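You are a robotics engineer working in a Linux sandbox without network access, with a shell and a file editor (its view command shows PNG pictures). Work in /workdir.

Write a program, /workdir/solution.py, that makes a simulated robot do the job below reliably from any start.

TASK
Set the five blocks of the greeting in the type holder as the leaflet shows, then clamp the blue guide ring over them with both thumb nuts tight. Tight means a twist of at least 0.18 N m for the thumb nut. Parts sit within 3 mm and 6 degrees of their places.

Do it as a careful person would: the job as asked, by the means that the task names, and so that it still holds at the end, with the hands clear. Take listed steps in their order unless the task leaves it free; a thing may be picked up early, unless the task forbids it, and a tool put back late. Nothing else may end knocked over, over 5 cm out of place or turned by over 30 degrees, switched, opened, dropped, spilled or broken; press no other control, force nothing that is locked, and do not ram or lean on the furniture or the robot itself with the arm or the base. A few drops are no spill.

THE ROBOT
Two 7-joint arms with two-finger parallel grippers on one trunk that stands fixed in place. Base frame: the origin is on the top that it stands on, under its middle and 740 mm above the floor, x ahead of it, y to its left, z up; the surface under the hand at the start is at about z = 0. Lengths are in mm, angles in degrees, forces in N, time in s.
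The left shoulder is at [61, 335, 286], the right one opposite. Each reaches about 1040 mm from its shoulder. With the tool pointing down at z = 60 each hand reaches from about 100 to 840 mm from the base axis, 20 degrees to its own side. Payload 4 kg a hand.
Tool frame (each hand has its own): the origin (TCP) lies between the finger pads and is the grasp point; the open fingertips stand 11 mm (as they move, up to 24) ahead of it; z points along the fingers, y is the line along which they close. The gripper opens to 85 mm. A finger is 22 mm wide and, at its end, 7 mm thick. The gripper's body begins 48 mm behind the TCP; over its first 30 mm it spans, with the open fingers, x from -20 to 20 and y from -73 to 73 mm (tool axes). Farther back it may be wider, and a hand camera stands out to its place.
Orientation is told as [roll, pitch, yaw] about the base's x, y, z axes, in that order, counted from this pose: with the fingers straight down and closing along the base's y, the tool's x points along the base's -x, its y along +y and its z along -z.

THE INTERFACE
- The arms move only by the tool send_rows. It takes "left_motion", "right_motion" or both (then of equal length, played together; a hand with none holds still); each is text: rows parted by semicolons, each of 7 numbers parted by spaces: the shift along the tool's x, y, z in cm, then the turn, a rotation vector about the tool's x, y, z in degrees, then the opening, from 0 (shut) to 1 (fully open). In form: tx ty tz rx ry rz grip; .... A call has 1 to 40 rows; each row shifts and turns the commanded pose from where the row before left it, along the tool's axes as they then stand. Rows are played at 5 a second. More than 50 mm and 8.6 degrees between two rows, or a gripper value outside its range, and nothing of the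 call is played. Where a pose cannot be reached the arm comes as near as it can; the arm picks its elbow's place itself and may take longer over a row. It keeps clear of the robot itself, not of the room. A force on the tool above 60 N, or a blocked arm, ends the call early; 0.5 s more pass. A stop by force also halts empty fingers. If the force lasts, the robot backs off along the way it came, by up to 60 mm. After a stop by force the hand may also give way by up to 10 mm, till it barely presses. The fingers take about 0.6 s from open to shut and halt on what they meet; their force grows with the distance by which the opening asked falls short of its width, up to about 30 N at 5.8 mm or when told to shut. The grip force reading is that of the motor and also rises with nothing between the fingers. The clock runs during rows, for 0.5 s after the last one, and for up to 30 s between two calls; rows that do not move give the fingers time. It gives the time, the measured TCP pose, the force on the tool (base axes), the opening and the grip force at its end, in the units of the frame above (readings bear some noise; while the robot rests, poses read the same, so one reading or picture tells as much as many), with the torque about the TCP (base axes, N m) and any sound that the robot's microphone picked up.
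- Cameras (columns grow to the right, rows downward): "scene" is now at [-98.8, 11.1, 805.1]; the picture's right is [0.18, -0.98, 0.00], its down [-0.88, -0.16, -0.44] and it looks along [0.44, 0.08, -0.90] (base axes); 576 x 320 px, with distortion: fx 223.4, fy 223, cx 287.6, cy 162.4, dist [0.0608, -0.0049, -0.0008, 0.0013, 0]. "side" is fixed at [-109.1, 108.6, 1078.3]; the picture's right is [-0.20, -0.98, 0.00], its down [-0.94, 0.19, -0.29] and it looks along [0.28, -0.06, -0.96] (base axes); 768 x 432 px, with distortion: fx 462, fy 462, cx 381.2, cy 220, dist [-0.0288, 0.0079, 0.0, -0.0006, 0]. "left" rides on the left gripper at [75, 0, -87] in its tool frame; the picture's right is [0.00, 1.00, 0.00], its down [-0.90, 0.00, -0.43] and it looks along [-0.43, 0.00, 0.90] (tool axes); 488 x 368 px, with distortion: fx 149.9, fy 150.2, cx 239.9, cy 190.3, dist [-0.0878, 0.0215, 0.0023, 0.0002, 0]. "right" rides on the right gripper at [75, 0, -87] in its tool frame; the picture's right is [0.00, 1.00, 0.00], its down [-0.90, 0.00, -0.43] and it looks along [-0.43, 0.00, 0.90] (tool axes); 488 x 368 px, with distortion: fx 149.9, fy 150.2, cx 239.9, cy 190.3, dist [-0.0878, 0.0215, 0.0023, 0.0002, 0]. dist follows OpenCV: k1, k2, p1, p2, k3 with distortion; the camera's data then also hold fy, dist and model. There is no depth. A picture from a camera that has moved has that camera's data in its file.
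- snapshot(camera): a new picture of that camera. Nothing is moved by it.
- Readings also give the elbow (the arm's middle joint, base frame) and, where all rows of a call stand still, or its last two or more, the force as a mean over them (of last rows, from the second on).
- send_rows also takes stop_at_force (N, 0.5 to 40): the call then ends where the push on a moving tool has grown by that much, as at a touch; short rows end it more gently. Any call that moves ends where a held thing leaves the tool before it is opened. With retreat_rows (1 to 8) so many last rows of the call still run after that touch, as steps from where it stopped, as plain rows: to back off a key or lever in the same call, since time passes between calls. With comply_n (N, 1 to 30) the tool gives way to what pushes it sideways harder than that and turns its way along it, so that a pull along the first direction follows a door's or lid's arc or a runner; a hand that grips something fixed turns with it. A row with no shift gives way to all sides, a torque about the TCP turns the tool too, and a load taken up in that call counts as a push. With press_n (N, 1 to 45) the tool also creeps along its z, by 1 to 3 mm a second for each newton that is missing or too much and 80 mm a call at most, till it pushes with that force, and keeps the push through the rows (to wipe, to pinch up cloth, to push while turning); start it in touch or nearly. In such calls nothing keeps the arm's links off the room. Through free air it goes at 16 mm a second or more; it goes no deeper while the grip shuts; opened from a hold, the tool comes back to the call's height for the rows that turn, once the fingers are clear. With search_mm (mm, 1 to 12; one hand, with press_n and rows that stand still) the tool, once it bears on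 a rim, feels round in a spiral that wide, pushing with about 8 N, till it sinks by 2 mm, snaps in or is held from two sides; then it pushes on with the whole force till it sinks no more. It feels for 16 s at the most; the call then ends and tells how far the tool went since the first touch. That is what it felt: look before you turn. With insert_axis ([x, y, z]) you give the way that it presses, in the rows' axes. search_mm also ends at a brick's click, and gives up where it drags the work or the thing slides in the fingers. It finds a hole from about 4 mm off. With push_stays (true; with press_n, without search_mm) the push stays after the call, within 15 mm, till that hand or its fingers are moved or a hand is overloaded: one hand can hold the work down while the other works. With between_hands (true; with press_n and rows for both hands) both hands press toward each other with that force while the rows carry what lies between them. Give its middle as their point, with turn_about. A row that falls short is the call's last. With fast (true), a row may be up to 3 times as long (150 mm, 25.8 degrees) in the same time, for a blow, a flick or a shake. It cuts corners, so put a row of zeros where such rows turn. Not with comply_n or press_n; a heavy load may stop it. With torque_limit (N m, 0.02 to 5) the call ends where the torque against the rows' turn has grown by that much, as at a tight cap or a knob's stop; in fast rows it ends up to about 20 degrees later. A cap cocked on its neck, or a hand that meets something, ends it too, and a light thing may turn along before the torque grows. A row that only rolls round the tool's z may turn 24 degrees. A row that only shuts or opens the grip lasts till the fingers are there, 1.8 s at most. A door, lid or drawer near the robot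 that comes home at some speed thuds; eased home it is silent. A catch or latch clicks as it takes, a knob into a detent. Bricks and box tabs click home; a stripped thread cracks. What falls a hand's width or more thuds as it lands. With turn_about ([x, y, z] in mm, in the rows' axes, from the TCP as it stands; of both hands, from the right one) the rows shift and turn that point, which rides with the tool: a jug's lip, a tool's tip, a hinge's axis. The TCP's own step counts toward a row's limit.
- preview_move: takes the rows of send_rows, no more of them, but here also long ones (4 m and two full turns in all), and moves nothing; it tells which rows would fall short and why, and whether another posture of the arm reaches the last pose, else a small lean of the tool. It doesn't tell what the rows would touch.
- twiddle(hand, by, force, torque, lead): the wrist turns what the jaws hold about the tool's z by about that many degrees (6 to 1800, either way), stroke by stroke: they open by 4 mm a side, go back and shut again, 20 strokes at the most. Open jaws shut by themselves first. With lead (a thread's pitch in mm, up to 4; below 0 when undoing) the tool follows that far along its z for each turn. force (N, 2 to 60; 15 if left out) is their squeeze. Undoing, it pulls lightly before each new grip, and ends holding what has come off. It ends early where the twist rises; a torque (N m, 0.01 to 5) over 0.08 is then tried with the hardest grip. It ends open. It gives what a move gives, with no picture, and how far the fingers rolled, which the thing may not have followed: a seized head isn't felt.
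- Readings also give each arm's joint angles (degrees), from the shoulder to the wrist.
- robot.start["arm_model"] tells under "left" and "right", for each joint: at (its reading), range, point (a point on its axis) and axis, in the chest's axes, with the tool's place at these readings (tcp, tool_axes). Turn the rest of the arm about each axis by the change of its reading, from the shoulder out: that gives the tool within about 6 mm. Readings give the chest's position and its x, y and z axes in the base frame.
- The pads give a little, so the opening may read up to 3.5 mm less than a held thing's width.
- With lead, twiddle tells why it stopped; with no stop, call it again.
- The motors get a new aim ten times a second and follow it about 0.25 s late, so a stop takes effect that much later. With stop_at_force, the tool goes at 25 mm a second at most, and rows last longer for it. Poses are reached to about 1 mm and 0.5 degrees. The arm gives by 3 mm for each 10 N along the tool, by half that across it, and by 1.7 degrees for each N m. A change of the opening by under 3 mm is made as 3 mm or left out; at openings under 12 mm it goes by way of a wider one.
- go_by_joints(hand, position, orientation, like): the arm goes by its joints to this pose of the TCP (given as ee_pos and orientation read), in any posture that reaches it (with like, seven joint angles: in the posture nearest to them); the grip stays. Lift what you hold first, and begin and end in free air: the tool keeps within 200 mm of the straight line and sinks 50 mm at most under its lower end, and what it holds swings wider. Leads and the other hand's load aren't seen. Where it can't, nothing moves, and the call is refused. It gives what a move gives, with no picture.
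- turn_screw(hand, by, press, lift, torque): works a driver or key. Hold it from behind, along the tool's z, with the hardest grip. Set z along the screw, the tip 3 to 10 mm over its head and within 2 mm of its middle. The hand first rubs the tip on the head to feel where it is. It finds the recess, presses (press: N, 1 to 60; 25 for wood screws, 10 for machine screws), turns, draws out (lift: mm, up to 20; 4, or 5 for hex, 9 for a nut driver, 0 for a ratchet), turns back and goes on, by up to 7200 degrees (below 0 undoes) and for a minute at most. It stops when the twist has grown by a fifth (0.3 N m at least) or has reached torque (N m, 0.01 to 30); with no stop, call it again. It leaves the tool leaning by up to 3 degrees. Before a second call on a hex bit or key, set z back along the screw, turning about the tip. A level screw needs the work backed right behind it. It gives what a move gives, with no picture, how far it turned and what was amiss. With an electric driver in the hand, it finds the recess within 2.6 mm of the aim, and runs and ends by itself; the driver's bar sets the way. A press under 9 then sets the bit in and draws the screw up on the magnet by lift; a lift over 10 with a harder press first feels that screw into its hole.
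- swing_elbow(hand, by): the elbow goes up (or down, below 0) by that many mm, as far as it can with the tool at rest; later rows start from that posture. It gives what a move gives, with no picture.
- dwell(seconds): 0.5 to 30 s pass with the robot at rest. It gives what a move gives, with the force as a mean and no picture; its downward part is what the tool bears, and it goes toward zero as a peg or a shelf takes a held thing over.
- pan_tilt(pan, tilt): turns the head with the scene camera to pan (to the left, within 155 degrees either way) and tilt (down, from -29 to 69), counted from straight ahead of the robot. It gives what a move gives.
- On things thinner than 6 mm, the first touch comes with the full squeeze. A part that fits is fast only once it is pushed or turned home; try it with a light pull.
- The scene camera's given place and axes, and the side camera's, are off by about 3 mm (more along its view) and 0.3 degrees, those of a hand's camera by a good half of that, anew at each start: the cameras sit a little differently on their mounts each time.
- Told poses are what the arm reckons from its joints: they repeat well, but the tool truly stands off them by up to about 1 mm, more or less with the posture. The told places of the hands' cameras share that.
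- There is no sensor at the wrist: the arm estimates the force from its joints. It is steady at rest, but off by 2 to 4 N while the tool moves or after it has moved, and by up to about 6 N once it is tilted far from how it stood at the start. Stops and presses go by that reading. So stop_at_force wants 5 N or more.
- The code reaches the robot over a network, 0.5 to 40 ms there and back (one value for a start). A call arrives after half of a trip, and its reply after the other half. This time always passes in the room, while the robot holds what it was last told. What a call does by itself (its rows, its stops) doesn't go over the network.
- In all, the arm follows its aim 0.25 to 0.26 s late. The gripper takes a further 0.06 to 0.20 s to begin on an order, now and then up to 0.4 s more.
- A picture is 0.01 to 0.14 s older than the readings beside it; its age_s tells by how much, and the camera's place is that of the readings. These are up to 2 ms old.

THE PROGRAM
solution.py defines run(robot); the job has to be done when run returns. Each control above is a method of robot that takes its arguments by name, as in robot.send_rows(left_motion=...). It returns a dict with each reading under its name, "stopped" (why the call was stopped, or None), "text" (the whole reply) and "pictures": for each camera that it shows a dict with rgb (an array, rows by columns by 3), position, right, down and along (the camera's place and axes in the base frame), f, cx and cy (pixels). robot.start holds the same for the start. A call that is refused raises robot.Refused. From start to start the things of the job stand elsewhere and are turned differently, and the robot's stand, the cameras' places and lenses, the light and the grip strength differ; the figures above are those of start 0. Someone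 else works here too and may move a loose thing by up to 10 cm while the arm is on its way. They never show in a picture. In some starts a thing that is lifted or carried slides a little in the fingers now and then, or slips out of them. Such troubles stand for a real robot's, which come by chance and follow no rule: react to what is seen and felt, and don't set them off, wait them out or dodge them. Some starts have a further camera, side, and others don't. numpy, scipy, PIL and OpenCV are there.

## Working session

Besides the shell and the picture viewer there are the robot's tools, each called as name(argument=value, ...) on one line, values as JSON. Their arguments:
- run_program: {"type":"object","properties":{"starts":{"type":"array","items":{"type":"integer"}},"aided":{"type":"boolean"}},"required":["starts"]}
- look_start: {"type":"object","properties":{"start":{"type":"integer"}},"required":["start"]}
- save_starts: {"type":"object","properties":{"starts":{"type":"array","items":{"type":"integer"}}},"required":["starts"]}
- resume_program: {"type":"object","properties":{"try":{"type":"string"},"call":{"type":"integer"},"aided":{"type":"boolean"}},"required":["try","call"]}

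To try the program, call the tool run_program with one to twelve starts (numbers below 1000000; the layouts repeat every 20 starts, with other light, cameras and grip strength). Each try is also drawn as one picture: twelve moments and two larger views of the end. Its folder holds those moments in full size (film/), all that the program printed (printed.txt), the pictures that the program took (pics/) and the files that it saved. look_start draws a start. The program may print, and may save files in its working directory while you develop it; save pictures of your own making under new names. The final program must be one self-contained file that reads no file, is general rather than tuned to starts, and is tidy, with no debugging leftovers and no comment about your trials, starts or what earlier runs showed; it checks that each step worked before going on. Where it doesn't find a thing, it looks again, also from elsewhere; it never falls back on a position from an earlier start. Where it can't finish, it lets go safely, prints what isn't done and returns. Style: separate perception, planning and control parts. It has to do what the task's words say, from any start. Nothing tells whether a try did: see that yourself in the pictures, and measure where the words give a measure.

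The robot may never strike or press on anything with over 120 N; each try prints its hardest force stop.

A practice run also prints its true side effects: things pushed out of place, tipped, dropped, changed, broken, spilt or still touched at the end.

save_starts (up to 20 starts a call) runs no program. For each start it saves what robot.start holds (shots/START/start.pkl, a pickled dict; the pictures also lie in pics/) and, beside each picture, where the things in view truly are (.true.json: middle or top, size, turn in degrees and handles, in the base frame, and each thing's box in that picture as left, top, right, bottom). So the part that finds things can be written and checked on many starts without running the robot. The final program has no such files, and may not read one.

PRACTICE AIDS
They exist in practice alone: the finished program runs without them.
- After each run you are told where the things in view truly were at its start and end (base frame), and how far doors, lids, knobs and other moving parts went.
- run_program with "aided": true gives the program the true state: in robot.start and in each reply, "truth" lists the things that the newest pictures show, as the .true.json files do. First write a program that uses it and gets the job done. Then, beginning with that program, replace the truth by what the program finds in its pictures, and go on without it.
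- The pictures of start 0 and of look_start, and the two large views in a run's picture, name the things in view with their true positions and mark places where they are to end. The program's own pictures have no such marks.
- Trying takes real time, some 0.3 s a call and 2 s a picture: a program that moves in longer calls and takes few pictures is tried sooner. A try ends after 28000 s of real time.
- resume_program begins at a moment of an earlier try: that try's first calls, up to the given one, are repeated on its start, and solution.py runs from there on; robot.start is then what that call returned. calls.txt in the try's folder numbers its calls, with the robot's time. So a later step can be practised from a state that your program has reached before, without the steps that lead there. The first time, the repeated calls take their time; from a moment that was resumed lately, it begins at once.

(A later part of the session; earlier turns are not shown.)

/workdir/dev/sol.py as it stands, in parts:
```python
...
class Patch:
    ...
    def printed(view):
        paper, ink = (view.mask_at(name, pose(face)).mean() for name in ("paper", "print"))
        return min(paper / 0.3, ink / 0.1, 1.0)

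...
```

```bash
cd /workdir; cat > dev/sum.sh <<'EOF'
#!/bin/bash
for d in runs/$1*; do echo "=== $d"; grep -E "Trying|STOP|SOUND|move |peck|wiggle|pressed|no way|mount|wedge|preview|one:|found|hint|sits|Error|Traceback|While" $d/printed.txt | grep -v "torque asked" | cut -c1-${2:-130} ; done
EOF
dev/sum.sh 017 150
```

```text
=== runs/017_start0
   [6] hint holder [252. 112.   0.] 0 1.7 False
   [9] hint unknown [406. 112.  12.] 0 2.0 False
   [12] hint unknown [426. -47.  12.] 0 2.0 False
   [15] hint ring [ 265. -139.   18.] 0 0.0 False
   [18] hint unknown [103. 136.  12.] 0 2.0 False
   [21] hint unknown [204. 257.  12.] 0 4.0 False
   [34] mount [ 0.34  1.68 -3.5  -0.12 -0.09 -0.  ] [252.8  108.16  -0.08] yaw 101.41 tilt 0.13 0.9 538
   [34] move a right True False 0 from [ 99.63 132.09  11.5 ] yaw 146.43 tilt 0.00 to [242.62  87.71  17.38] yaw 101.41 tilt 0.13 tool [ 99.63 132.09 
   [62] sits a [(0.98, [-0.7, 0.4]), (0.98, [-0.4, 0.4])]
   [62] move have right False False 0 from [83.27 15.39 11.49] yaw 115.81 tilt 0.00 to [160.   60.   11.5] yaw 120.00 tilt 0.00 tool [83.27 15.39 30.0
   [77] hint have [160.  61.  12.] 0 0.0 False
   [81] move have right True False 0 from [160.21  60.64  11.5 ] yaw 120.41 tilt 0.00 to [237.32 114.28  17.32] yaw 101.48 tilt 0.02 tool [160.21  60.
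   [111] sits a [(0.98, [-0.7, 0.7]), (0.98, [-0.3, 0.7])]
   [111] sits have [(0.96, [0.1, 0.7]), (0.96, [0.5, 0.7])]
   [111] move heart right True False 0 from [260.72 253.7   11.48] yaw -33.14 tilt 0.00 to [269.96  96.29  17.75] yaw 101.54 tilt 0.01 tool [260.72 25
   [139] sits a [(0.97, [-0.8, 0.4]), (0.98, [-0.3, 0.6])]
   [139] sits have [(0.97, [0.0, 0.4]), (0.96, [0.4, 0.7])]
   [139] sits heart [(0.98, [-0.9, -0.7]), (0.98, [-0.7, -0.3])]
   [139] move day right True False 0 from [404.84 109.16  11.49] yaw 157.78 tilt 0.00 to [264.4  122.58  17.58] yaw 101.41 tilt 0.01 tool [404.84 109.
   [171] sits a [(0.99, [-0.8, 0.3]), (0.98, [-0.4, 0.3])]
   [171] sits have [(0.97, [0.0, 0.6]), (0.95, [0.3, 0.4])]
   [171] sits heart [(0.98, [-1.0, -0.5]), (0.97, [-0.8, -0.5])]
   [171] sits day [(0.97, [-0.2, -0.7]), (0.94, [0.3, -0.7])]
   [171] move lovely right True False 0 from [202.14 254.56  11.51] yaw -97.06 tilt 0.02 to [252.95 108.76  17.75] yaw 101.36 tilt 0.01 tool [202.15 2
   [190] wedge False 3.0
   [200] pressed 0.4
   [209] sits a [(0.97, [-0.6, 0.2]), (0.98, [-0.3, 0.5])]
   [209] sits have [(0.93, [0.1, 0.3]), (0.97, [0.2, 0.7])]
   [209] sits heart [(0.98, [-0.8, -0.8]), (0.98, [-0.7, -0.6])]
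   [209] sits day [(0.92, [0.1, -0.7]), (0.96, [0.2, -0.6])]
   [209] sits lovely [(0.92, [-0.5, 0.2]), (0.95, [-0.4, 0.3])]
   [209] move ring right True False 0 from [ 265.34 -141.65   14.96] yaw 79.01 tilt 0.07 to [252.57 108.37  31.13] yaw 101.38 tilt 0.04 tool [ 303.73 
   [224] STOP stopped in row 8 (right hand): the held thing left the tool; the commanded pose is now the measured one
Trying again: stopped in row 8 (right hand): the held thing left the tool; the commanded pose is now the measured one
   [225] hint ring [278.  -0.   8.] 0 0.0 True
   [240] found ring [295.52 -41.34   6.26] yaw 90.23 tilt 0.04 False False
   [246] sits a [(0.97, [-0.2, 0.6]), (0.99, [-0.3, 0.3])]
   [246] sits have [(0.95, [0.6, 0.7]), (0.97, [0.3, 0.7])]
   [246] sits heart [(0.98, [-0.3, -0.4]), (0.98, [-0.6, -0.4])]
   [246] sits day [(0.95, [0.7, -0.6]), (0.96, [0.3, -0.5])]
   [246] sits lovely [(0.92, [0.1, 0.5]), (0.97, [-0.3, 0.5])]
   [246] move ring right True False 0 from [295.23 -41.02   6.13] yaw 90.30 tilt 0.01 to [252.68 108.43  31.11] yaw 101.39 tilt 0.03 tool [256.14 -41.
   [263] peck [0. 0.] [-0.4  0.7 -0.7 -0.1 -0.   0.1]
   [273] sits a [(0.98, [-0.2, 0.6]), (0.98, [-0.1, 0.2])]
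   [273] sits have [(0.97, [0.4, 0.6]), (0.96, [0.7, 0.2])]
   [273] sits heart [(0.98, [-0.7, -0.7]), (0.97, [-0.3, -0.8])]
   [273] sits day [(0.97, [0.3, -0.8]), (0.91, [0.6, -1.2])]
   [273] sits lovely [(0.96, [-0.2, 0.3]), (0.92, [0.0, -0.0])]
   [273] move nut right True False 0 from [389.97  19.61   7.53] yaw 0.00 tilt 0.02 to [264.91  49.38  38.38] yaw 11.60 tilt 0.02 tool [389.96  19.61 
   [293] peck [0. 0.] [ 0.3  0.   6.  -0.1 -0.2 -0.3]
   [303] pressed 0.2
   [304] move nut right True False 0 from [424.68 -49.68   7.55] yaw -0.00 tilt 0.03 to [240.76 166.96  38.18] yaw 11.49 tilt 0.00 tool [424.67 -49.69
   [326] peck [0. 0.] [-0.1  0.   6.4 -0.1 -0.1 -0.1]
   [335] pressed -0.2
Done: the greeting is set, and the ring is clamped with both nuts tight.
=== runs/017_start7
   [6] hint holder [378. 286.   0.] 0 1.72 False
   [9] hint unknown [450. 373.  12.] 0 1.96 False
   [12] hint unknown [618. 428.  12.] 0 4.0 False
   [15] hint unknown [604. 545.  12.] 0 2.0 False
   [18] hint ring [171. 151.  18.] 0 0.0 False
   [31] mount [-1.1   0.33  0.73 -0.09 -0.17  0.  ] [381.8  293.44   0.05] yaw 45.03 tilt 0.03 0.96 578
   [31] move a left True False 0 from [515.8  281.19  11.49] yaw 89.80 tilt 0.00 to [359.17 290.61  17.54] yaw 45.03 tilt 0.03 tool [515.8  281.19  36
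   [42] STOP stopped in row 5 (left hand): the held thing left the tool; the commanded pose is now the measured one
Trying again: stopped in row 5 (left hand): the held thing left the tool; the commanded pose is now the measured one
   [43] hint a [460. 274.   8.] 0 0.0 True
   [56] sits a [(0.31, [2.7, -0.8]), (0.36, [4.2, 4.2]), (0.46, [-3.1, 2.7])]
   [56] found a [495.77 279.46  11.5 ] yaw 86.51 tilt 0.00 False False
   [60] hint ring [171. 151.  18.] 0 0.0 False
   [63] move a left True False 0 from [495.77 279.46  11.5 ] yaw 86.51 tilt 0.00 to [359.38 290.78  17.4 ] yaw 44.94 tilt 0.02 tool [495.76 279.46  36
   [88] hint ring [171. 151.  18.] 0 0.0 False
   [98] sits a [(0.98, [-0.3, 0.2]), (0.99, [-0.2, 0.6])]
   [98] move have left True False 0 from [515.14 430.62  11.51] yaw -86.08 tilt 0.00 to [377.77 310.04  17.75] yaw 45.08 tilt 0.03 tool [515.14 430.61
Trying again: the have has slid in the fingers
   [119] hint have [319. 160.  12.] 0 0.0 False
   [129] sits a [(0.98, [-0.3, 0.9]), (0.98, [-0.3, 0.4])]
   [129] move have left True False 0 from [318.29 161.34  11.54] yaw -30.14 tilt 0.01 to [378.35 309.5   17.75] yaw 45.00 tilt 0.01 tool [318.29 161.3
   [163] sits a [(0.99, [-0.3, 0.2]), (0.99, [-0.4, 0.3])]
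   [163] sits have [(0.96, [-0.3, 0.2]), (0.96, [-0.3, 0.4])]
   [163] move heart left True False 0 from [619.46 432.82  11.49] yaw 72.64 tilt 0.00 to [380.34 273.15  17.83] yaw 44.99 tilt 0.03 tool [619.46 432.8
   [191] sits a [(0.99, [-0.2, -0.2]), (0.99, [-0.3, 0.3])]
   [191] sits have [(0.96, [-0.2, -0.1]), (0.97, [-0.2, 0.4])]
   [191] sits heart [(0.99, [-0.2, -0.3]), (0.99, [-0.4, 0.2])]
   [191] move day left True False 0 from [604.99 550.35  11.51] yaw 122.21 tilt 0.00 to [399.12 292.2   17.56] yaw 45.01 tilt 0.04 tool [604.99 550.35
   [223] sits a [(0.98, [-0.2, -0.1]), (0.99, [-0.3, 0.3])]
   [223] sits have [(0.96, [-0.1, -0.2]), (0.96, [-0.3, 0.3])]
   [223] sits heart [(1.0, [-0.2, -1.3]), (0.99, [-0.6, -0.6])]
   [223] sits day [(0.96, [0.1, -1.2]), (0.95, [-0.1, -0.7])]
   [223] move lovely left True False 0 from [510.39 552.37  11.56] yaw 58.60 tilt 0.02 to [381.24 293.95  17.72] yaw 45.04 tilt 0.02 tool [510.4  552.
   [241] wedge True 2.6
   [251] pressed -0.6
   [258] hint ring [171. 151.  18.] 0 0.0 False
   [269] sits a [(0.98, [-0.1, 1.1]), (0.99, [-0.2, 0.6])]
   [269] sits have [(0.95, [0.1, 1.2]), (0.98, [-0.3, 0.7])]
   [269] sits heart [(0.99, [-0.3, -0.1]), (0.99, [-0.6, -0.6])]
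   [269] sits day [(0.92, [-0.1, 0.1]), (0.97, [-0.3, -0.5])]
   [269] sits lovely [(0.92, [-0.2, 0.2]), (0.97, [-0.4, -0.3])]
   [269] move ring left True False 0 from [175.96 158.31  18.14] yaw -120.03 tilt 0.04 to [382.02 293.16  31.1 ] yaw 44.96 tilt 0.03 tool [207.28 134.
Trying again: the ring has slid in the fingers
   [290] hint ring [300. 521.   6.] 0 0.0 False
   [300] sits a [(0.99, [0.1, 0.9]), (0.99, [-0.2, 0.4])]
   [300] sits have [(0.95, [0.2, 1.1]), (0.98, [-0.2, 0.7])]
   [300] sits heart [(0.99, [-0.3, -0.2]), (0.99, [-0.7, -0.7])]
   [300] sits day [(0.95, [-0.1, -0.1]), (0.97, [-0.4, -0.6])]
   [300] sits lovely [(0.93, [-0.1, 0.1]), (0.97, [-0.4, -0.3])]
   [300] move ring left True False 0 from [302.44 527.06   6.29] yaw 69.75 tilt 0.01 to [381.85 293.15  31.13] yaw 45.00 tilt 0.02 tool [265.76 540.6 
Trying again: the ring has slid in the fingers
   [320] hint ring [300. 520.   6.] 0 0.0 False
   [330] sits a [(0.98, [-0.3, 1.0]), (0.98, [-0.2, 0.6])]
   [330] sits have [(0.95, [-0.1, 1.2]), (0.97, [-0.2, 0.7])]
   [330] sits heart [(0.99, [-0.7, -0.1]), (0.99, [-0.6, -0.6])]
   [330] sits day [(0.95, [-0.3, -0.1]), (0.97, [-0.3, -0.6])]
   [330] sits lovely [(0.93, [-0.3, 0.1]), (0.96, [-0.4, -0.3])]
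   [330] move ring left True False 0 from [299.51 522.03   6.29] yaw 64.87 tilt 0.02 to [381.98 293.29  30.77] yaw 44.98 tilt 0.04 tool [264.11 538.63
   [340] STOP stopped in row 7 (left hand): the held thing left the tool; the commanded pose is now the measured one
Trying again: stopped in row 7 (left hand): the held thing left the tool; the commanded pose is now the measured one
   [342] hint ring [300. 522.   8.] 0 0.0 True
   [357] found ring [297.38 523.47   5.92] yaw 66.12 tilt 0.08 False False
   [363] sits a [(0.98, [-0.3, 1.2]), (0.99, [-0.2, 0.6])]
   [363] sits have [(0.97, [-0.2, 1.2]), (0.97, [-0.2, 0.7])]
   [363] sits heart [(0.99, [-0.7, 0.2]), (0.99, [-0.6, -0.7])]
   [363] sits day [(0.95, [-0.3, 0.1]), (0.97, [-0.3, -0.6])]
   [363] sits lovely [(0.95, [-0.3, 0.2]), (0.97, [-0.4, -0.4])]
   [363] move ring left True False 0 from [297.38 523.47   5.92] yaw 66.12 tilt 0.08 to [382.07 293.14  31.1 ] yaw 45.02 tilt 0.02 tool [261.65 539.32
Trying again: the ring has slid in the fingers
   [384] hint ring [300. 520.   6.] 0 0.0 False
   [394] sits a [(0.98, [0.2, 0.2]), (0.98, [-0.2, 0.5])]
   [394] sits have [(0.96, [0.2, 0.3]), (0.95, [0.0, 0.5])]
   [394] sits heart [(1.0, [-0.3, -0.8]), (0.99, [-0.6, -0.4])]
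   [394] sits day [(0.95, [0.0, -0.8]), (0.95, [-0.2, -0.6])]
   [394] sits lovely [(0.95, [0.0, -0.7]), (0.94, [-0.2, -0.3])]
   [394] hint ring [305. 483.  18.] 0 0.0 False
   [397] hint holder [381. 294.   0.] 0 0.0 False
   [400] move ring left True False 0 from [297.78 520.1    6.24] yaw -123.88 tilt 0.02 to [381.67 293.99  31.33] yaw -135.02 tilt 0.01 tool [265.32 54
   [418] peck [0. 0.] [ 0.5 -0.4 -0.6  0.  -0.1 -0.1]
   [427] sits a [(0.98, [0.0, 0.7]), (0.99, [-0.3, 1.2])]
   [427] sits have [(0.96, [0.2, 0.7]), (0.96, [-0.1, 1.0])]
   [427] sits heart [(0.99, [-0.5, -0.6]), (0.99, [-0.7, -0.1])]
   [427] sits day [(0.97, [-0.2, -0.7]), (0.97, [-0.2, -0.2])]
   [427] sits lovely [(0.95, [-0.2, -0.4]), (0.94, [-0.3, 0.1])]
   [427] move nut left True False 0 from [409.63 458.68   7.56] yaw -0.00 tilt 0.01 to [339.5  250.89  38.37] yaw -44.73 tilt 0.01 tool [409.63 458.67
   [447] peck [0. 0.] [ 0.4 -0.2 12.7 -0.2  0.  -0.1]
   [450] peck [0.6 0. ] [ 0.7 -1.1 11.8 -0.3  0.1 -0.1]
   [453] peck [-0.6  0. ] [-0.4  0.4 12.7 -0.2  0.  -0.1]
   [456] peck [0.  0.6] [ 0.3 -1.1  5.9 -0.1  0.2 -0.1]
   [465] STOP it has come off its thread and is still held
Trying again: the nut does not come tight
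   [475] hint holder [382. 293.   0.] 0 0.0 False
   [486] sits a [(0.99, [0.2, 1.1]), (0.99, [0.1, 1.2])]
   [486] sits have [(0.95, [0.4, 1.2]), (0.96, [0.3, 1.2])]
   [486] sits heart [(0.99, [-0.1, 0.2]), (0.99, [-0.2, 0.3])]
   [486] sits day [(0.95, [0.2, 0.1]), (0.95, [0.2, 0.1])]
   [486] sits lovely [(0.94, [0.2, 0.2]), (0.93, [0.2, 0.2])]
   [486] move nut left True False 0 from [452.71 378.87   7.56] yaw -0.00 tilt 0.03 to [422.95 334.58  38.42] yaw -1.27 tilt 0.01 tool [452.7  378.87 
   [507] peck [0. 0.] [ 0.4 -0.6  5.7 -0.   0.2 -0.1]
   [517] pressed -0.8
   [518] move nut left True False 0 from [318.59 162.36   7.52] yaw -59.90 tilt 0.01 to [336.42 252.2   38.6 ] yaw -46.18 tilt 0.02 tool [318.6  162.3
   [537] peck [0. 0.] [ 0.6  0.4 12.9 -0.  -0.1  0.1]
   [540] peck [0.6 0. ] [ 1.2 -0.1 12.9 -0.  -0.1  0.1]
   [543] peck [-0.6  0. ] [-0.4  0.6 12.9 -0.  -0.1  0.1]
   [546] peck [0.  0.6] [ 0.4  0.  12.9 -0.  -0.1  0.1]
   [549] peck [-0.  -0.6] [-0.1  1.1 12.8 -0.  -0.   0.1]
   [552] peck [0.8 0.8] [ 0.9 -1.3  5.8 -0.  -0.  -0. ]
   [562] pressed -0.9
Done: the greeting is set, and the ring is clamped with both nuts tight.
```

View /workdir/runs/017_start7/film.png

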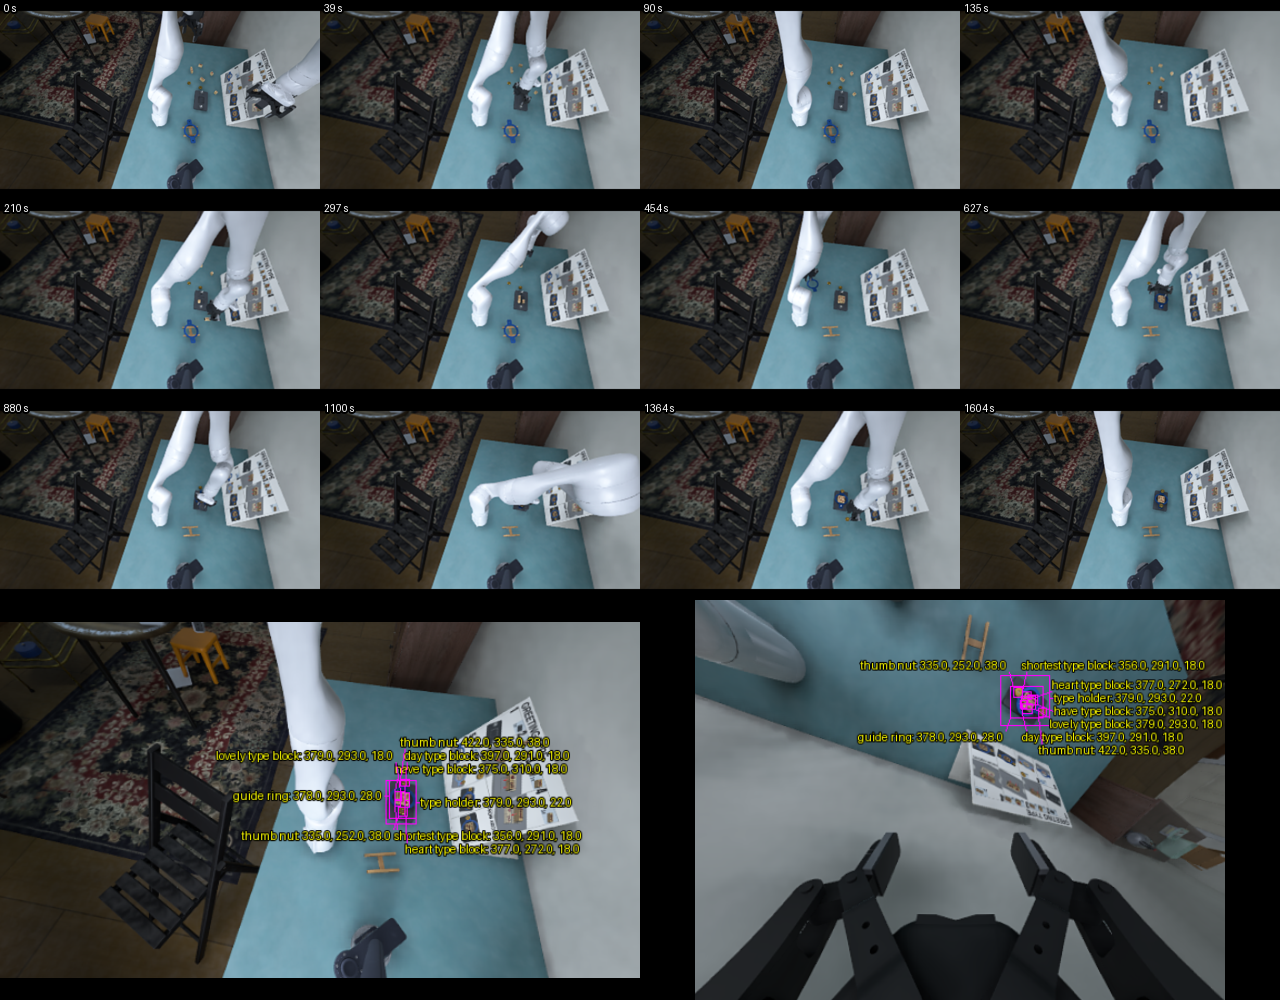

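```bash
cd /workdir && awk '/\[269\] move ring/,/\[427\] sits a/' runs/017_start7/printed.txt | grep -vE "sits|checkpoint|track|identify" | cut -c1-200; echo; awk '/\[427\] move nut/,/\[486\] sits a/' runs/017_start7/printed.txt | grep -vE "sits|checkpoint|track|identify" | cut -c1-200
```

```text
   [269] move ring left True False 0 from [175.96 158.31  18.14] yaw -120.03 tilt 0.04 to [382.02 293.16  31.1 ] yaw 44.96 tilt 0.03 tool [207.28 134.36  37.81] yaw -120.03 tilt 168.03 11.2
   [273] view [207. 135.  79.]
   [273] ring fit [176.04 158.09  18.22] yaw -120.04 tilt 0.42 0.99 121 29 18 18.0
   [276] grip ring 11.2 [-0.2  0.6 -0.4 -0.   0.1  0. ]
   [277] ring fit [174.63 158.27  18.2 ] yaw -118.80 tilt 0.82 1.0 83 25 16 16.0
   [277] in hand ring [ 1.52  0.45 -0.25 -0.61  0.73 -1.27]
   [282] view [330. 300.  79.]
   [282] holder fit [381.37 293.58   0.17] yaw 44.97 tilt 0.01 0.98 125 30
   [282] ring fit [359.18 273.44  57.35] yaw 53.53 tilt 18.31 0.99 92 22 16 16.0
   [282] in hand ring [ 7.19  0.11  0.76 -0.97 18.8  -9.04]
Trying again: the ring has slid in the fingers
   [286] view [266. 544.  81.]
   [288] set down ring 3.0
   [290] hint ring [300. 521.   6.] 0 0.0 False
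   [294] view [271. 501.  65.]
   [294] ring fit [302.46 527.06   6.29] yaw 69.76 tilt 0.14 1.0 163 27 32 32.0
   [297] view [347. 300.  64.]
   [297] holder fit [381.55 293.63   0.13] yaw 45.14 tilt 0.04 0.97 191 34
   [300] view [377. 285.  66.]
   [300] holder fit [381.85 293.14   0.13] yaw 45.00 tilt 0.02 0.98 147 34
   [300] move ring left True False 0 from [302.44 527.06   6.29] yaw 69.75 tilt 0.01 to [381.85 293.15  31.13] yaw 45.00 tilt 0.02 tool [265.76 540.6   25.8 ] yaw 69.75 tilt 179.99 11.2
   [304] view [264. 541.  78.]
   [304] ring fit [301.83 527.2    5.99] yaw 69.56 tilt 0.25 0.98 124 29 16 16.0
   [307] grip ring 11.2 [ 0.4  0.2 -0.1  0.2 -0.4 -0. ]
   [308] ring fit [302.19 528.09   6.07] yaw 71.11 tilt 0.76 1.0 93 25 16 16.0
   [308] in hand ring [ 1.07  0.74  0.14  0.08 -0.5  -1.51]
   [312] view [327. 298.  79.]
   [312] holder fit [381.46 293.57   0.2 ] yaw 44.98 tilt 0.01 1.0 120 27
   [312] ring fit [356.07 270.35  59.55] yaw 49.93 tilt 1.09 0.97 89 24 16 16.0
   [312] in hand ring [ 0.86 -0.18  0.21 -0.25 -0.01 -4.83]
Trying again: the ring has slid in the fingers
   [316] view [264. 541.  79.]
   [318] set down ring 0.3
   [320] hint ring [300. 520.   6.] 0 0.0 False
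   [324] view [272. 500.  65.]
   [324] ring fit [299.56 522.03   6.21] yaw 64.92 tilt 0.46 1.0 172 27 32 32.0
   [327] view [346. 299.  65.]
   [327] holder fit [381.62 293.6    0.23] yaw 45.13 tilt 0.04 0.98 195 34
   [330] view [377. 286.  64.]
   [330] holder fit [381.97 293.27  -0.23] yaw 44.98 tilt 0.04 0.97 168 33
   [330] move ring left True False 0 from [299.51 522.03   6.29] yaw 64.87 tilt 0.02 to [381.98 293.29  30.77] yaw 44.98 tilt 0.04 tool [264.11 538.63  25.8 ] yaw 64.87 tilt 179.98 11.2
   [334] view [263. 539.  77.]
   [334] ring fit [299.21 522.04   5.91] yaw 64.68 tilt 0.07 0.98 126 29 16 16.0
   [338] grip ring 11.2 [ 0.4  0.1 -0.4  0.2 -0.2  0. ]
   [339] ring fit [299.49 522.96   6.06] yaw 65.76 tilt 0.66 1.0 93 25 16 16.0
   [339] in hand ring [ 1.07  0.66  0.3   0.08 -0.45 -1.09]
   [340] STOP stopped in row 7 (left hand): the held thing left the tool; the commanded pose is now the measured one
Trying again: stopped in row 7 (left hand): the held thing left the tool; the commanded pose is now the measured one
   [342] hint ring [300. 522.   8.] 0 0.0 True
   [346] view [282. 492.  65.]
   [349] elbow [199. 449. 665.] [235.  408.3 660.1]
   [350] view [291. 526.  65.]
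   [353] view [307. 529.  65.]
   [356] elbow [207. 440. 665.] [173.  486.9 660. ]
   [357] view [303. 513.  65.]
   [357] stray ring 3900 flat 1.251 [297.28 523.22   5.99] yaw 66.19 tilt 0.00 free 1.252 [297.17 523.04   6.17] yaw 66.16 tilt 0.44
   [357] stray purity 1.00
   [357] ring fit [297.4  523.49   5.92] yaw 66.12 tilt 0.32 0.92 615 25 124 124.0
   [357] found ring [297.38 523.47   5.92] yaw 66.12 tilt 0.08 False False
   [360] view [385. 329.  65.]
   [360] holder fit [381.62 293.47   0.02] yaw 44.86 tilt 0.02 0.96 193 33
   [363] view [377. 285.  65.]
   [363] holder fit [382.06 293.13   0.1 ] yaw 45.02 tilt 0.02 0.99 142 34
   [363] move ring left True False 0 from [297.38 523.47   5.92] yaw 66.12 tilt 0.08 to [382.07 293.14  31.1 ] yaw 45.02 tilt 0.02 tool [261.65 539.32  25.45] yaw 66.12 tilt 179.92 11.2
   [367] view [260. 539.  77.]
   [367] ring fit [297.02 523.48   5.87] yaw 65.93 tilt 0.32 1.0 127 28 16 16.0
   [371] grip ring 11.2 [-0.6 -0.7  0.   0.  -0.2  0.1]
   [372] ring fit [296.09 523.19   6.12] yaw 65.38 tilt 0.27 1.0 92 24 16 16.0
   [372] in hand ring [-0.45  0.64  0.06  0.07 -0.35  0.7 ]
   [376] view [328. 296.  79.]
   [376] holder fit [381.44 293.72   0.28] yaw 45.01 tilt 0.01 1.0 122 28
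   [376] ring fit [356.33 268.71  58.51] yaw 40.91 tilt 0.00 0.99 90 24 16 16.0
   [376] in hand ring [-0.59 -0.14  0.93  0.03 -0.15  4.28]
Trying again: the ring has slid in the fingers
   [380] view [263. 539.  79.]
   [382] set down ring 1.0
   [384] hint ring [300. 520.   6.] 0 0.0 False
   [388] view [281. 489.  64.]
   [388] ring fit [298.07 519.74   6.21] yaw 56.11 tilt 0.58 1.0 195 25 32 32.0
   [391] view [347. 285.  65.]
   [391] holder fit [381.6  293.76   0.14] yaw 45.06 tilt 0.04 0.98 196 33
   [394] view [378. 304.  64.]
   [394] holder fit [381.3  293.78   0.13] yaw 45.09 tilt 0.02 0.96 114 24
   [394] hint ring [305. 483.  18.] 0 0.0 False
   [397] view [323. 453.  65.]
   [397] ring fit [297.85 520.08   6.28] yaw -123.87 tilt 0.56 1.0 178 26 32 32.0
   [397] hint holder [381. 294.   0.] 0 0.0 False
   [400] view [377. 260.  65.]
   [400] holder fit [381.66 293.99   0.33] yaw 44.98 tilt 0.01 1.0 200 34
   [400] move ring left True False 0 from [297.78 520.1    6.24] yaw -123.88 tilt 0.02 to [381.67 293.99  31.33] yaw -135.02 tilt 0.01 tool [265.32 541.9   25.75] yaw 56.12 tilt 179.98 11.2
   [404] view [263. 542.  78.]
   [404] ring fit [297.57 520.06   5.93] yaw -124.07 tilt 0.39 1.0 128 28 16 16.0
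   [407] grip ring 11.2 [-0.4 -0.  -0.1 -0.1 -0.1  0.3]
   [408] ring fit [297.17 520.75   5.72] yaw -123.76 tilt 0.79 1.0 93 25 16 16.0
   [408] in hand ring [ 0.36  0.8   0.06  0.08 -0.47  0.07]
   [412] view [327. 297.  79.]
   [412] holder fit [381.35 293.52   0.04] yaw 45.00 tilt 0.01 0.98 118 27
   [412] ring fit [355.18 269.75  60.1 ] yaw -135.07 tilt 0.38 0.95 87 25 16 16.0
   [412] in hand ring [ 0.08 -0.28 -0.29 -0.03  0.12  0.06]
   [415] settle [-0.06 -0.34  0.61 -0.21 -0.13  0.03]
   [416] view [352. 322.  72.]
   [416] ring fit [380.06 294.36  52.03] yaw -134.98 tilt 0.00 1.0 92 25 16 16.0
   [416] in hand ring [-0.03  0.06  0.12 -0.02  0.05 -0.06]
   [418] peck [0. 0.] [ 0.5 -0.4 -0.6  0.  -0.1 -0.1]
   [424] view [353. 272.  65.]
   [424] holder fit [381.7  293.7    0.21] yaw 44.92 tilt 0.00 0.94 74 42
   [427] view [377. 303.  65.]
   [427] holder fit [381.72 293.51  -0.14] yaw 45.27 tilt 0.01 0.83 54 30

   [427] move nut left True False 0 from [409.63 458.68   7.56] yaw -0.00 tilt 0.01 to [339.5  250.89  38.37] yaw -44.73 tilt 0.01 tool [409.63 458.67  28.02] yaw 30.00 tilt 179.99 25.8
   [431] view [408. 460.  77.]
   [435] grip nut 25.9 [ 0.2  0.7  0.6 -0.   0.  -0. ]
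   [436] likeness 0.99
   [436] in hand nut [ 0.59  0.57  0.    0.   -0.    0.  ]
   [440] view [305. 262.  82.]
   [440] holder fit [381.84 293.47   0.05] yaw 45.03 tilt 0.01 0.94 73 42
   [440] likeness 0.99
   [440] in hand nut [ 0.16  0.32 -0.   -0.    0.    0.  ]
   [444] settle [ 0.32 -0.15  0.29  0.2  -0.05  0.13]
   [445] view [339. 253.  75.]
   [445] likeness 0.99
   [445] in hand nut [ 0.1  -0.17 -0.   -0.    0.    0.  ]
   [447] peck [0. 0.] [ 0.4 -0.2 12.7 -0.2  0.  -0.1]
   [450] peck [0.6 0. ] [ 0.7 -1.1 11.8 -0.3  0.1 -0.1]
   [453] peck [-0.6  0. ] [-0.4  0.4 12.7 -0.2  0.  -0.1]
   [456] peck [0.  0.6] [ 0.3 -1.1  5.9 -0.1  0.2 -0.1]
   [457] twiddle [339.1 250.5  64.3] 38.9 735.9 ['fingers rolled: 950.0', 'strokes: 6']
   [458] twiddle [339.  249.8  63.3] 39.2 809.0 ['fingers rolled: 900.0', 'strokes: 6']
   [459] STOP the twist at the wrist rose to the torque asked for
   [459] twiddle [337.6 250.2  62.8] 38.5 847.9 ['fingers rolled: 296.0', 'strokes: 4']
   [460] STOP the twist at the wrist rose to the torque asked for
   [460] twiddle [338.3 250.9  63.2] 38.5 880.1 ['fingers rolled: 101.0', 'strokes: 5']
   [461] STOP the twist at the wrist rose to the torque asked for
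   [461] twiddle [337.8 250.7  63. ] 38.5 891.7 ['fingers rolled: -1.0', 'strokes: 2']
   [462] STOP the twist at the wrist rose to the torque asked for
   [462] twiddle [337.4 250.9  63.2] 38.5 903.7 ['fingers rolled: -8.0', 'strokes: 2']
   [463] twiddle [336.9 251.3  66.1] 38.5 965.1 ['fingers rolled: -850.0', 'strokes: 5']
   [464] twiddle [336.8 251.   69.1] 38.5 1034.2 ['fingers rolled: -770.0', 'strokes: 5']
   [465] STOP it has come off its thread and is still held
   [465] twiddle [335.9 250.1  76.4] 25.2 1100.4 ['fingers rolled: -720.0', 'strokes: 5']
Trying again: the nut does not come tight
   [471] view [320. 163.  82.]
   [471] holder fit [383.43 292.8   -0.03] yaw 40.22 tilt 0.01 0.54 43 18
   [473] set down nut 5.8
   [475] hint holder [382. 293.   0.] 0 0.0 False
   [479] view [346. 299.  65.]
   [479] holder fit [379.31 293.68   0.06] yaw 43.90 tilt 0.01 0.91 71 42
   [482] view [344. 299.  65.]
   [482] holder fit [379.48 293.69   0.32] yaw 43.92 tilt 0.02 0.99 76 42
   [485] elbow [249. 314. 661.] [246.1 258.  656.8]
   [486] view [377. 303.  65.]
   [486] holder fit [379.58 293.11  -0.07] yaw 43.73 tilt 0.01 0.82 53 24
```

```bash
cd /workdir && grep -nE -A6 "hint ring \[171" runs/017_start7/printed.txt | cut -c1-160; awk '/\[384\] hint ring/,/\[400\] move/' runs/017_start7/printed.txt | cut -c1-160;  cat src/d_scene.py
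```

```text
26:   [18] hint ring [171. 151.  18.] 0 0.0 False
27-   [21] view [127.  94.  65.]
28-   [21] ring fit [176.16 159.57  19.25] yaw -119.94 tilt 0.66 1.0 168 27 30 30.0
29-   [21] leaflet [532.47 220.1   -0.  ] yaw -131.23 tilt 0.00
30-   [21] thing holder [380.4  295.37   0.37] yaw 45.02 tilt 0.01 True 0.0
31-   [21] thing a [514.47 284.3   11.49] yaw 92.96 tilt 0.00 True 0.09
32-   [21] thing nut [408.51 460.82   7.53] yaw 0.00 tilt 0.00 True 0.0
--
94:   [60] hint ring [171. 151.  18.] 0 0.0 False
95-   [63] view [239. 162.  65.]
96-   [63] ring fit [175.91 158.41  18.22] yaw -119.85 tilt 0.32 1.0 178 26 32 32.0
97-== checkpoint 63 ['a'] real 103
98-   [63] move a left True False 0 from [495.77 279.46  11.5 ] yaw 86.51 tilt 0.00 to [359.38 290.78  17.4 ] yaw 44.94 tilt 0.02 tool [495.76 279.46  36.39] ya
99-   [67] view [494. 279.  79.]
100-   [67] holder fit [381.48 294.69   0.68] yaw 44.98 tilt 0.02 0.78 130 25
--
118:   [88] hint ring [171. 151.  18.] 0 0.0 False
119-   [92] view [129.  94.  66.]
120-   [92] ring fit [176.   158.08  18.47] yaw -119.91 tilt 0.60 1.0 168 27 30 30.0
121-   [95] view [376. 259.  65.]
122-   [95] holder fit [381.49 293.45   0.18] yaw 45.00 tilt 0.01 0.99 199 34
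123-   [95] track nut [-0.1 -1.5 -0. ] 0.12
124-   [98] view [377. 303.  65.]
--
282:   [258] hint ring [171. 151.  18.] 0 0.0 False
283-   [262] view [174. 175.  71.]
284-   [262] ring fit [176.   158.31  18.25] yaw -119.91 tilt 0.28 1.0 162 25 32 32.0
285-   [265] view [351. 313.  65.]
286-   [265] holder fit [381.71 293.61   0.27] yaw 45.10 tilt 0.02 0.92 185 33
287-   [265] track nut [0.  0.3 0. ] 0.067
288-   [268] elbow [249. 303. 661.] [259.9 370.  654. ]
   [384] hint ring [300. 520.   6.] 0 0.0 False
   [388] view [281. 489.  64.]
   [388] ring fit [298.07 519.74   6.21] yaw 56.11 tilt 0.58 1.0 195 25 32 32.0
   [388] track nut [-0.8  0.7 -0. ] 0.119
   [391] view [347. 285.  65.]
   [391] holder fit [381.6  293.76   0.14] yaw 45.06 tilt 0.04 0.98 196 33
   [391] track nut [ 1.6 -0.6  0. ] 0.084
   [391] track nut [-0. -0.  0.] 0.075
   [394] view [378. 304.  64.]
   [394] holder fit [381.3  293.78   0.13] yaw 45.09 tilt 0.02 0.96 114 24
   [394] track nut [-0.7  0.3 -0. ] 0.126
   [394] sits a [(0.98, [0.2, 0.2]), (0.98, [-0.2, 0.5])]
   [394] sits have [(0.96, [0.2, 0.3]), (0.95, [0.0, 0.5])]
   [394] sits heart [(1.0, [-0.3, -0.8]), (0.99, [-0.6, -0.4])]
   [394] sits day [(0.95, [0.0, -0.8]), (0.95, [-0.2, -0.6])]
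   [394] sits lovely [(0.95, [0.0, -0.7]), (0.94, [-0.2, -0.3])]
== checkpoint 394 ['ring'] real 682
   [394] hint ring [305. 483.  18.] 0 0.0 False
   [397] view [323. 453.  65.]
   [397] ring fit [297.85 520.08   6.28] yaw -123.87 tilt 0.56 1.0 178 26 32 32.0
   [397] hint holder [381. 294.   0.] 0 0.0 False
   [400] view [377. 260.  65.]
   [400] holder fit [381.66 293.99   0.33] yaw 44.98 tilt 0.01 1.0 200 34
   [400] track nut [ 0.8 -0.  -0. ] 0.124
   [400] move ring left True False 0 from [297.78 520.1    6.24] yaw -123.88 tilt 0.02 to [381.67 293.99  31.33] yaw -135.02 tilt 0.01 tool [265.32 541.9   25.7
# ======================================================================================
# Perception: finding things on the table
# ======================================================================================

LEAFLET_WIDTH, LEAFLET_HEIGHT, LEAFLET_LEAN, LEAFLET_DEPTH = 420.0, 265.0, 0.5, 193.0
MAP_LOW, MAP_HIGH = np.array([-120.0, -800.0]), np.array([950.0, 850.0])


def table_map(step):
    """Points of a grid over the table, by x and y."""
    xs, ys = (np.arange(low, high, step) for low, high in zip(MAP_LOW, MAP_HIGH))
    return np.stack([*np.meshgrid(xs, ys, indexing="ij"), np.zeros((len(xs), len(ys)))], -1)


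def box_kernel(boxes, yaw, step):
    """A filter over the table map that takes the mean over turned boxes (x from, x to, y from, y to)."""
    reach = int(max(np.hypot(max(-b[0], b[1]), max(-b[2], b[3])) for b in boxes) / step) + 1
    grid = np.stack([*np.meshgrid(*[np.arange(-reach, reach + 1) * step] * 2, indexing="ij")], -1)
    x, y = np.moveaxis(grid @ turn(UP * yaw)[:2, :2], -1, 0)
    inside = sum((x >= b[0]) & (x <= b[1]) & (y >= b[2]) & (y <= b[3]) for b in boxes)
    return (inside / inside.sum()).astype(np.float32)


def best_places(score_at, yaws, grid, count):
    """The highest peaks of a score over the table map and a list of turns."""
    scores = np.array([score_at(yaw) for yaw in yaws])
    best, which = scores.max(0), scores.argmax(0)
    peaks = np.argwhere(best == ndimage.maximum_filter(best, 7))
    peaks = sorted(map(tuple, peaks), key=lambda at: -best[at])[:count]
    return [(Pose.level(grid[at], yaws[which[at]]), float(best[at])) for at in peaks]


def leaflet_points(xs, heights):
    """Points on the leaflet's face. Its origin is the middle of its foot, and its y points to the wall."""
    return np.array([(x, z * LEAFLET_LEAN, z) for x in xs for z in heights])


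def leaflet_score(views, pose):
    """High where the table is seen all round the leaflet's face but never through it, and the face is printed paper."""
    half = LEAFLET_WIDTH / 2
    along = np.linspace(6 - half, half - 6, 22)
    face = np.vstack([leaflet_points(along, (7, 14, 60, 110, 160, 240)), leaflet_points(along[[0, -1]], range(20, 160, 12))])
    foot = np.array([(x, -y, 0) for x in along for y in (5, 12)])
    beside = leaflet_points((-half - 6, -half - 16, half + 6, half + 16), (5, 20, 35, 50, 65, 80))

    def table_at(points):
        return np.max([view.mask_at("table", pose(points)) for view in views], 0).mean()

    def printed(view):
        paper, ink = (view.mask_at(name, pose(face)).mean() for name in ("paper", "print"))
        return min(paper / 0.3, ink / 0.1, 1.0)

    return table_at(foot) + 0.5 * table_at(beside) - 3 * table_at(face) + 0.7 * max(map(printed, views))


def find_leaflet(views):
    """The leaflet's pose, or None."""
    step, half = 8.0, LEAFLET_WIDTH / 2
    grid = table_map(step)
    table = np.max([view.mask_at("table", grid) for view in views], 0)
    ahead = (grid[..., 0] > 200) & (np.linalg.norm(grid, axis=-1) < 850)

    def score_at(yaw):
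        front, back, ends = (cv2.filter2D(table, -1, box_kernel(boxes, yaw, step)) for boxes in (
            [(-half, half, -24, 0)], [(-half, half, 0, 50)], [(-half - 40, -half, 0, 30), (half, half + 40, 0, 30)]))
        return (front + 0.4 * ends - 2 * back) * ahead * (grid @ heading(yaw + 90) > 0)

    found = []
    for pose, _ in best_places(score_at, np.arange(-170.0, -8.0, 3.0), grid, 8):
        score = leaflet_score(views, pose)
        for size in (16, 8, 8, 4, 4, 2, 2):
            for move in (*np.eye(3), *-np.eye(3)):
                tried = pose @ Pose.level((2 * size * move[0], size * move[1], 0), size * move[2] / 4)
                new = leaflet_score(views, tried)
                if new > score:
                    pose, score = tried, new
        found.append((score, pose))
    score, pose = max(found, key=lambda f: f[0])
    return pose if score > 1.45 else None


def guess_holder(view):
    """Rough poses of dark plates of the holder's size with table round them, the likeliest first."""
    step, (a, b) = 6.0, np.array(PLATE) / 2
    grid = table_map(step) + UP * PLATE_TOP * 0.7
    table, grey = view.mask_at("table", grid), view.mask_at("dark", grid)

    def score_at(yaw):
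        inside = cv2.filter2D(grey - table, -1, box_kernel([(-a, a, -b, b)], yaw, step))
        rim = [(-a, a, b, b + 18), (-a, a, -b - 18, -b), (a, a + 18, -b, b), (-a - 18, -a, -b, b)]
        return inside + cv2.filter2D(table - grey, -1, box_kernel(rim, yaw, step))

    return [(pose.shifted(-UP * pose.p[2]), score) for pose, score in best_places(score_at, np.arange(0.0, 180.0, 6.0), grid, 2) if score > 1.0]


@dataclass
class Island:
    """A patch of one colour in a picture."""
    pixels: np.ndarray
    places: np.ndarray      # of its pixels, on a level plane
    area: float             # mm^2
    shore: float            # share of the pixels round it that show the table
    whole: bool             # neither cut by the picture's border nor by the gripper

    @property
    def centre(self):
        return self.places.mean(0)

    @property
    def radius(self):
        return float(np.linalg.norm(self.places - self.centre, axis=1).max())


def islands(view, colour, z, known=()):
    """The patches of a colour, apart from what lies within the hulls of the known point sets."""
    labels, _ = ndimage.label(view.masks[colour] * (1 - (view.shadow(known) | view.blind)), np.ones((3, 3)))
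    found = []
    for number, (rows, columns) in enumerate(ndimage.find_objects(labels), 1):
        window = tuple(slice(max(s.start - 5, 0), s.stop + 5) for s in (rows, columns))
        own = labels[window] == number
        if not 3 <= own.sum() <= 20000:
            continue
        corner = np.array([window[1].start, window[0].start])
        pixels = np.argwhere(own)[:, ::-1] + corner
        if view.rays(pixels)[:, 2].max() > -0.35:
            continue
        places = view.on_level(pixels, z)
        steps = view.on_level(pixels.mean(0) + np.array([[0, 0], [1, 0], [0, 1]]), z)
        area = len(pixels) * abs(np.cross(steps[1] - steps[0], steps[2] - steps[0])[2])
        distance = ndimage.distance_transform_edt(~ndimage.binary_fill_holes(own))
        shore = view.masks["table"][window][(distance > 2) & (distance <= 4)]
        found.append(Island(pixels, places, area, float(shore.mean()) if shore.size else 0.0, bool(view.sees(places, 0.0).all())))
    return found


def guess_ring(view, z):
    """Rough poses of blue patches of the ring's size."""
    poses = []
    for island in islands(view, "blue", z):
        if island.area > 2200 and 55 < island.radius < 110 and island.shore > 0.2:
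            spread = island.places[:, :2] - island.centre[:2]
            poses.append(Pose.level(island.centre, bearing(np.linalg.svd(spread, full_matrices=False)[2][0])))
    return poses


def small_things(view, known=()):
    """Patches of wood or brass that are of a block's or a nut's size and stand on the table."""
    return [island for island in islands(view, "warm", 12.0, known)
            if 70 < island.area < 4500 and island.radius < 70 and island.shore > 0.3]
```

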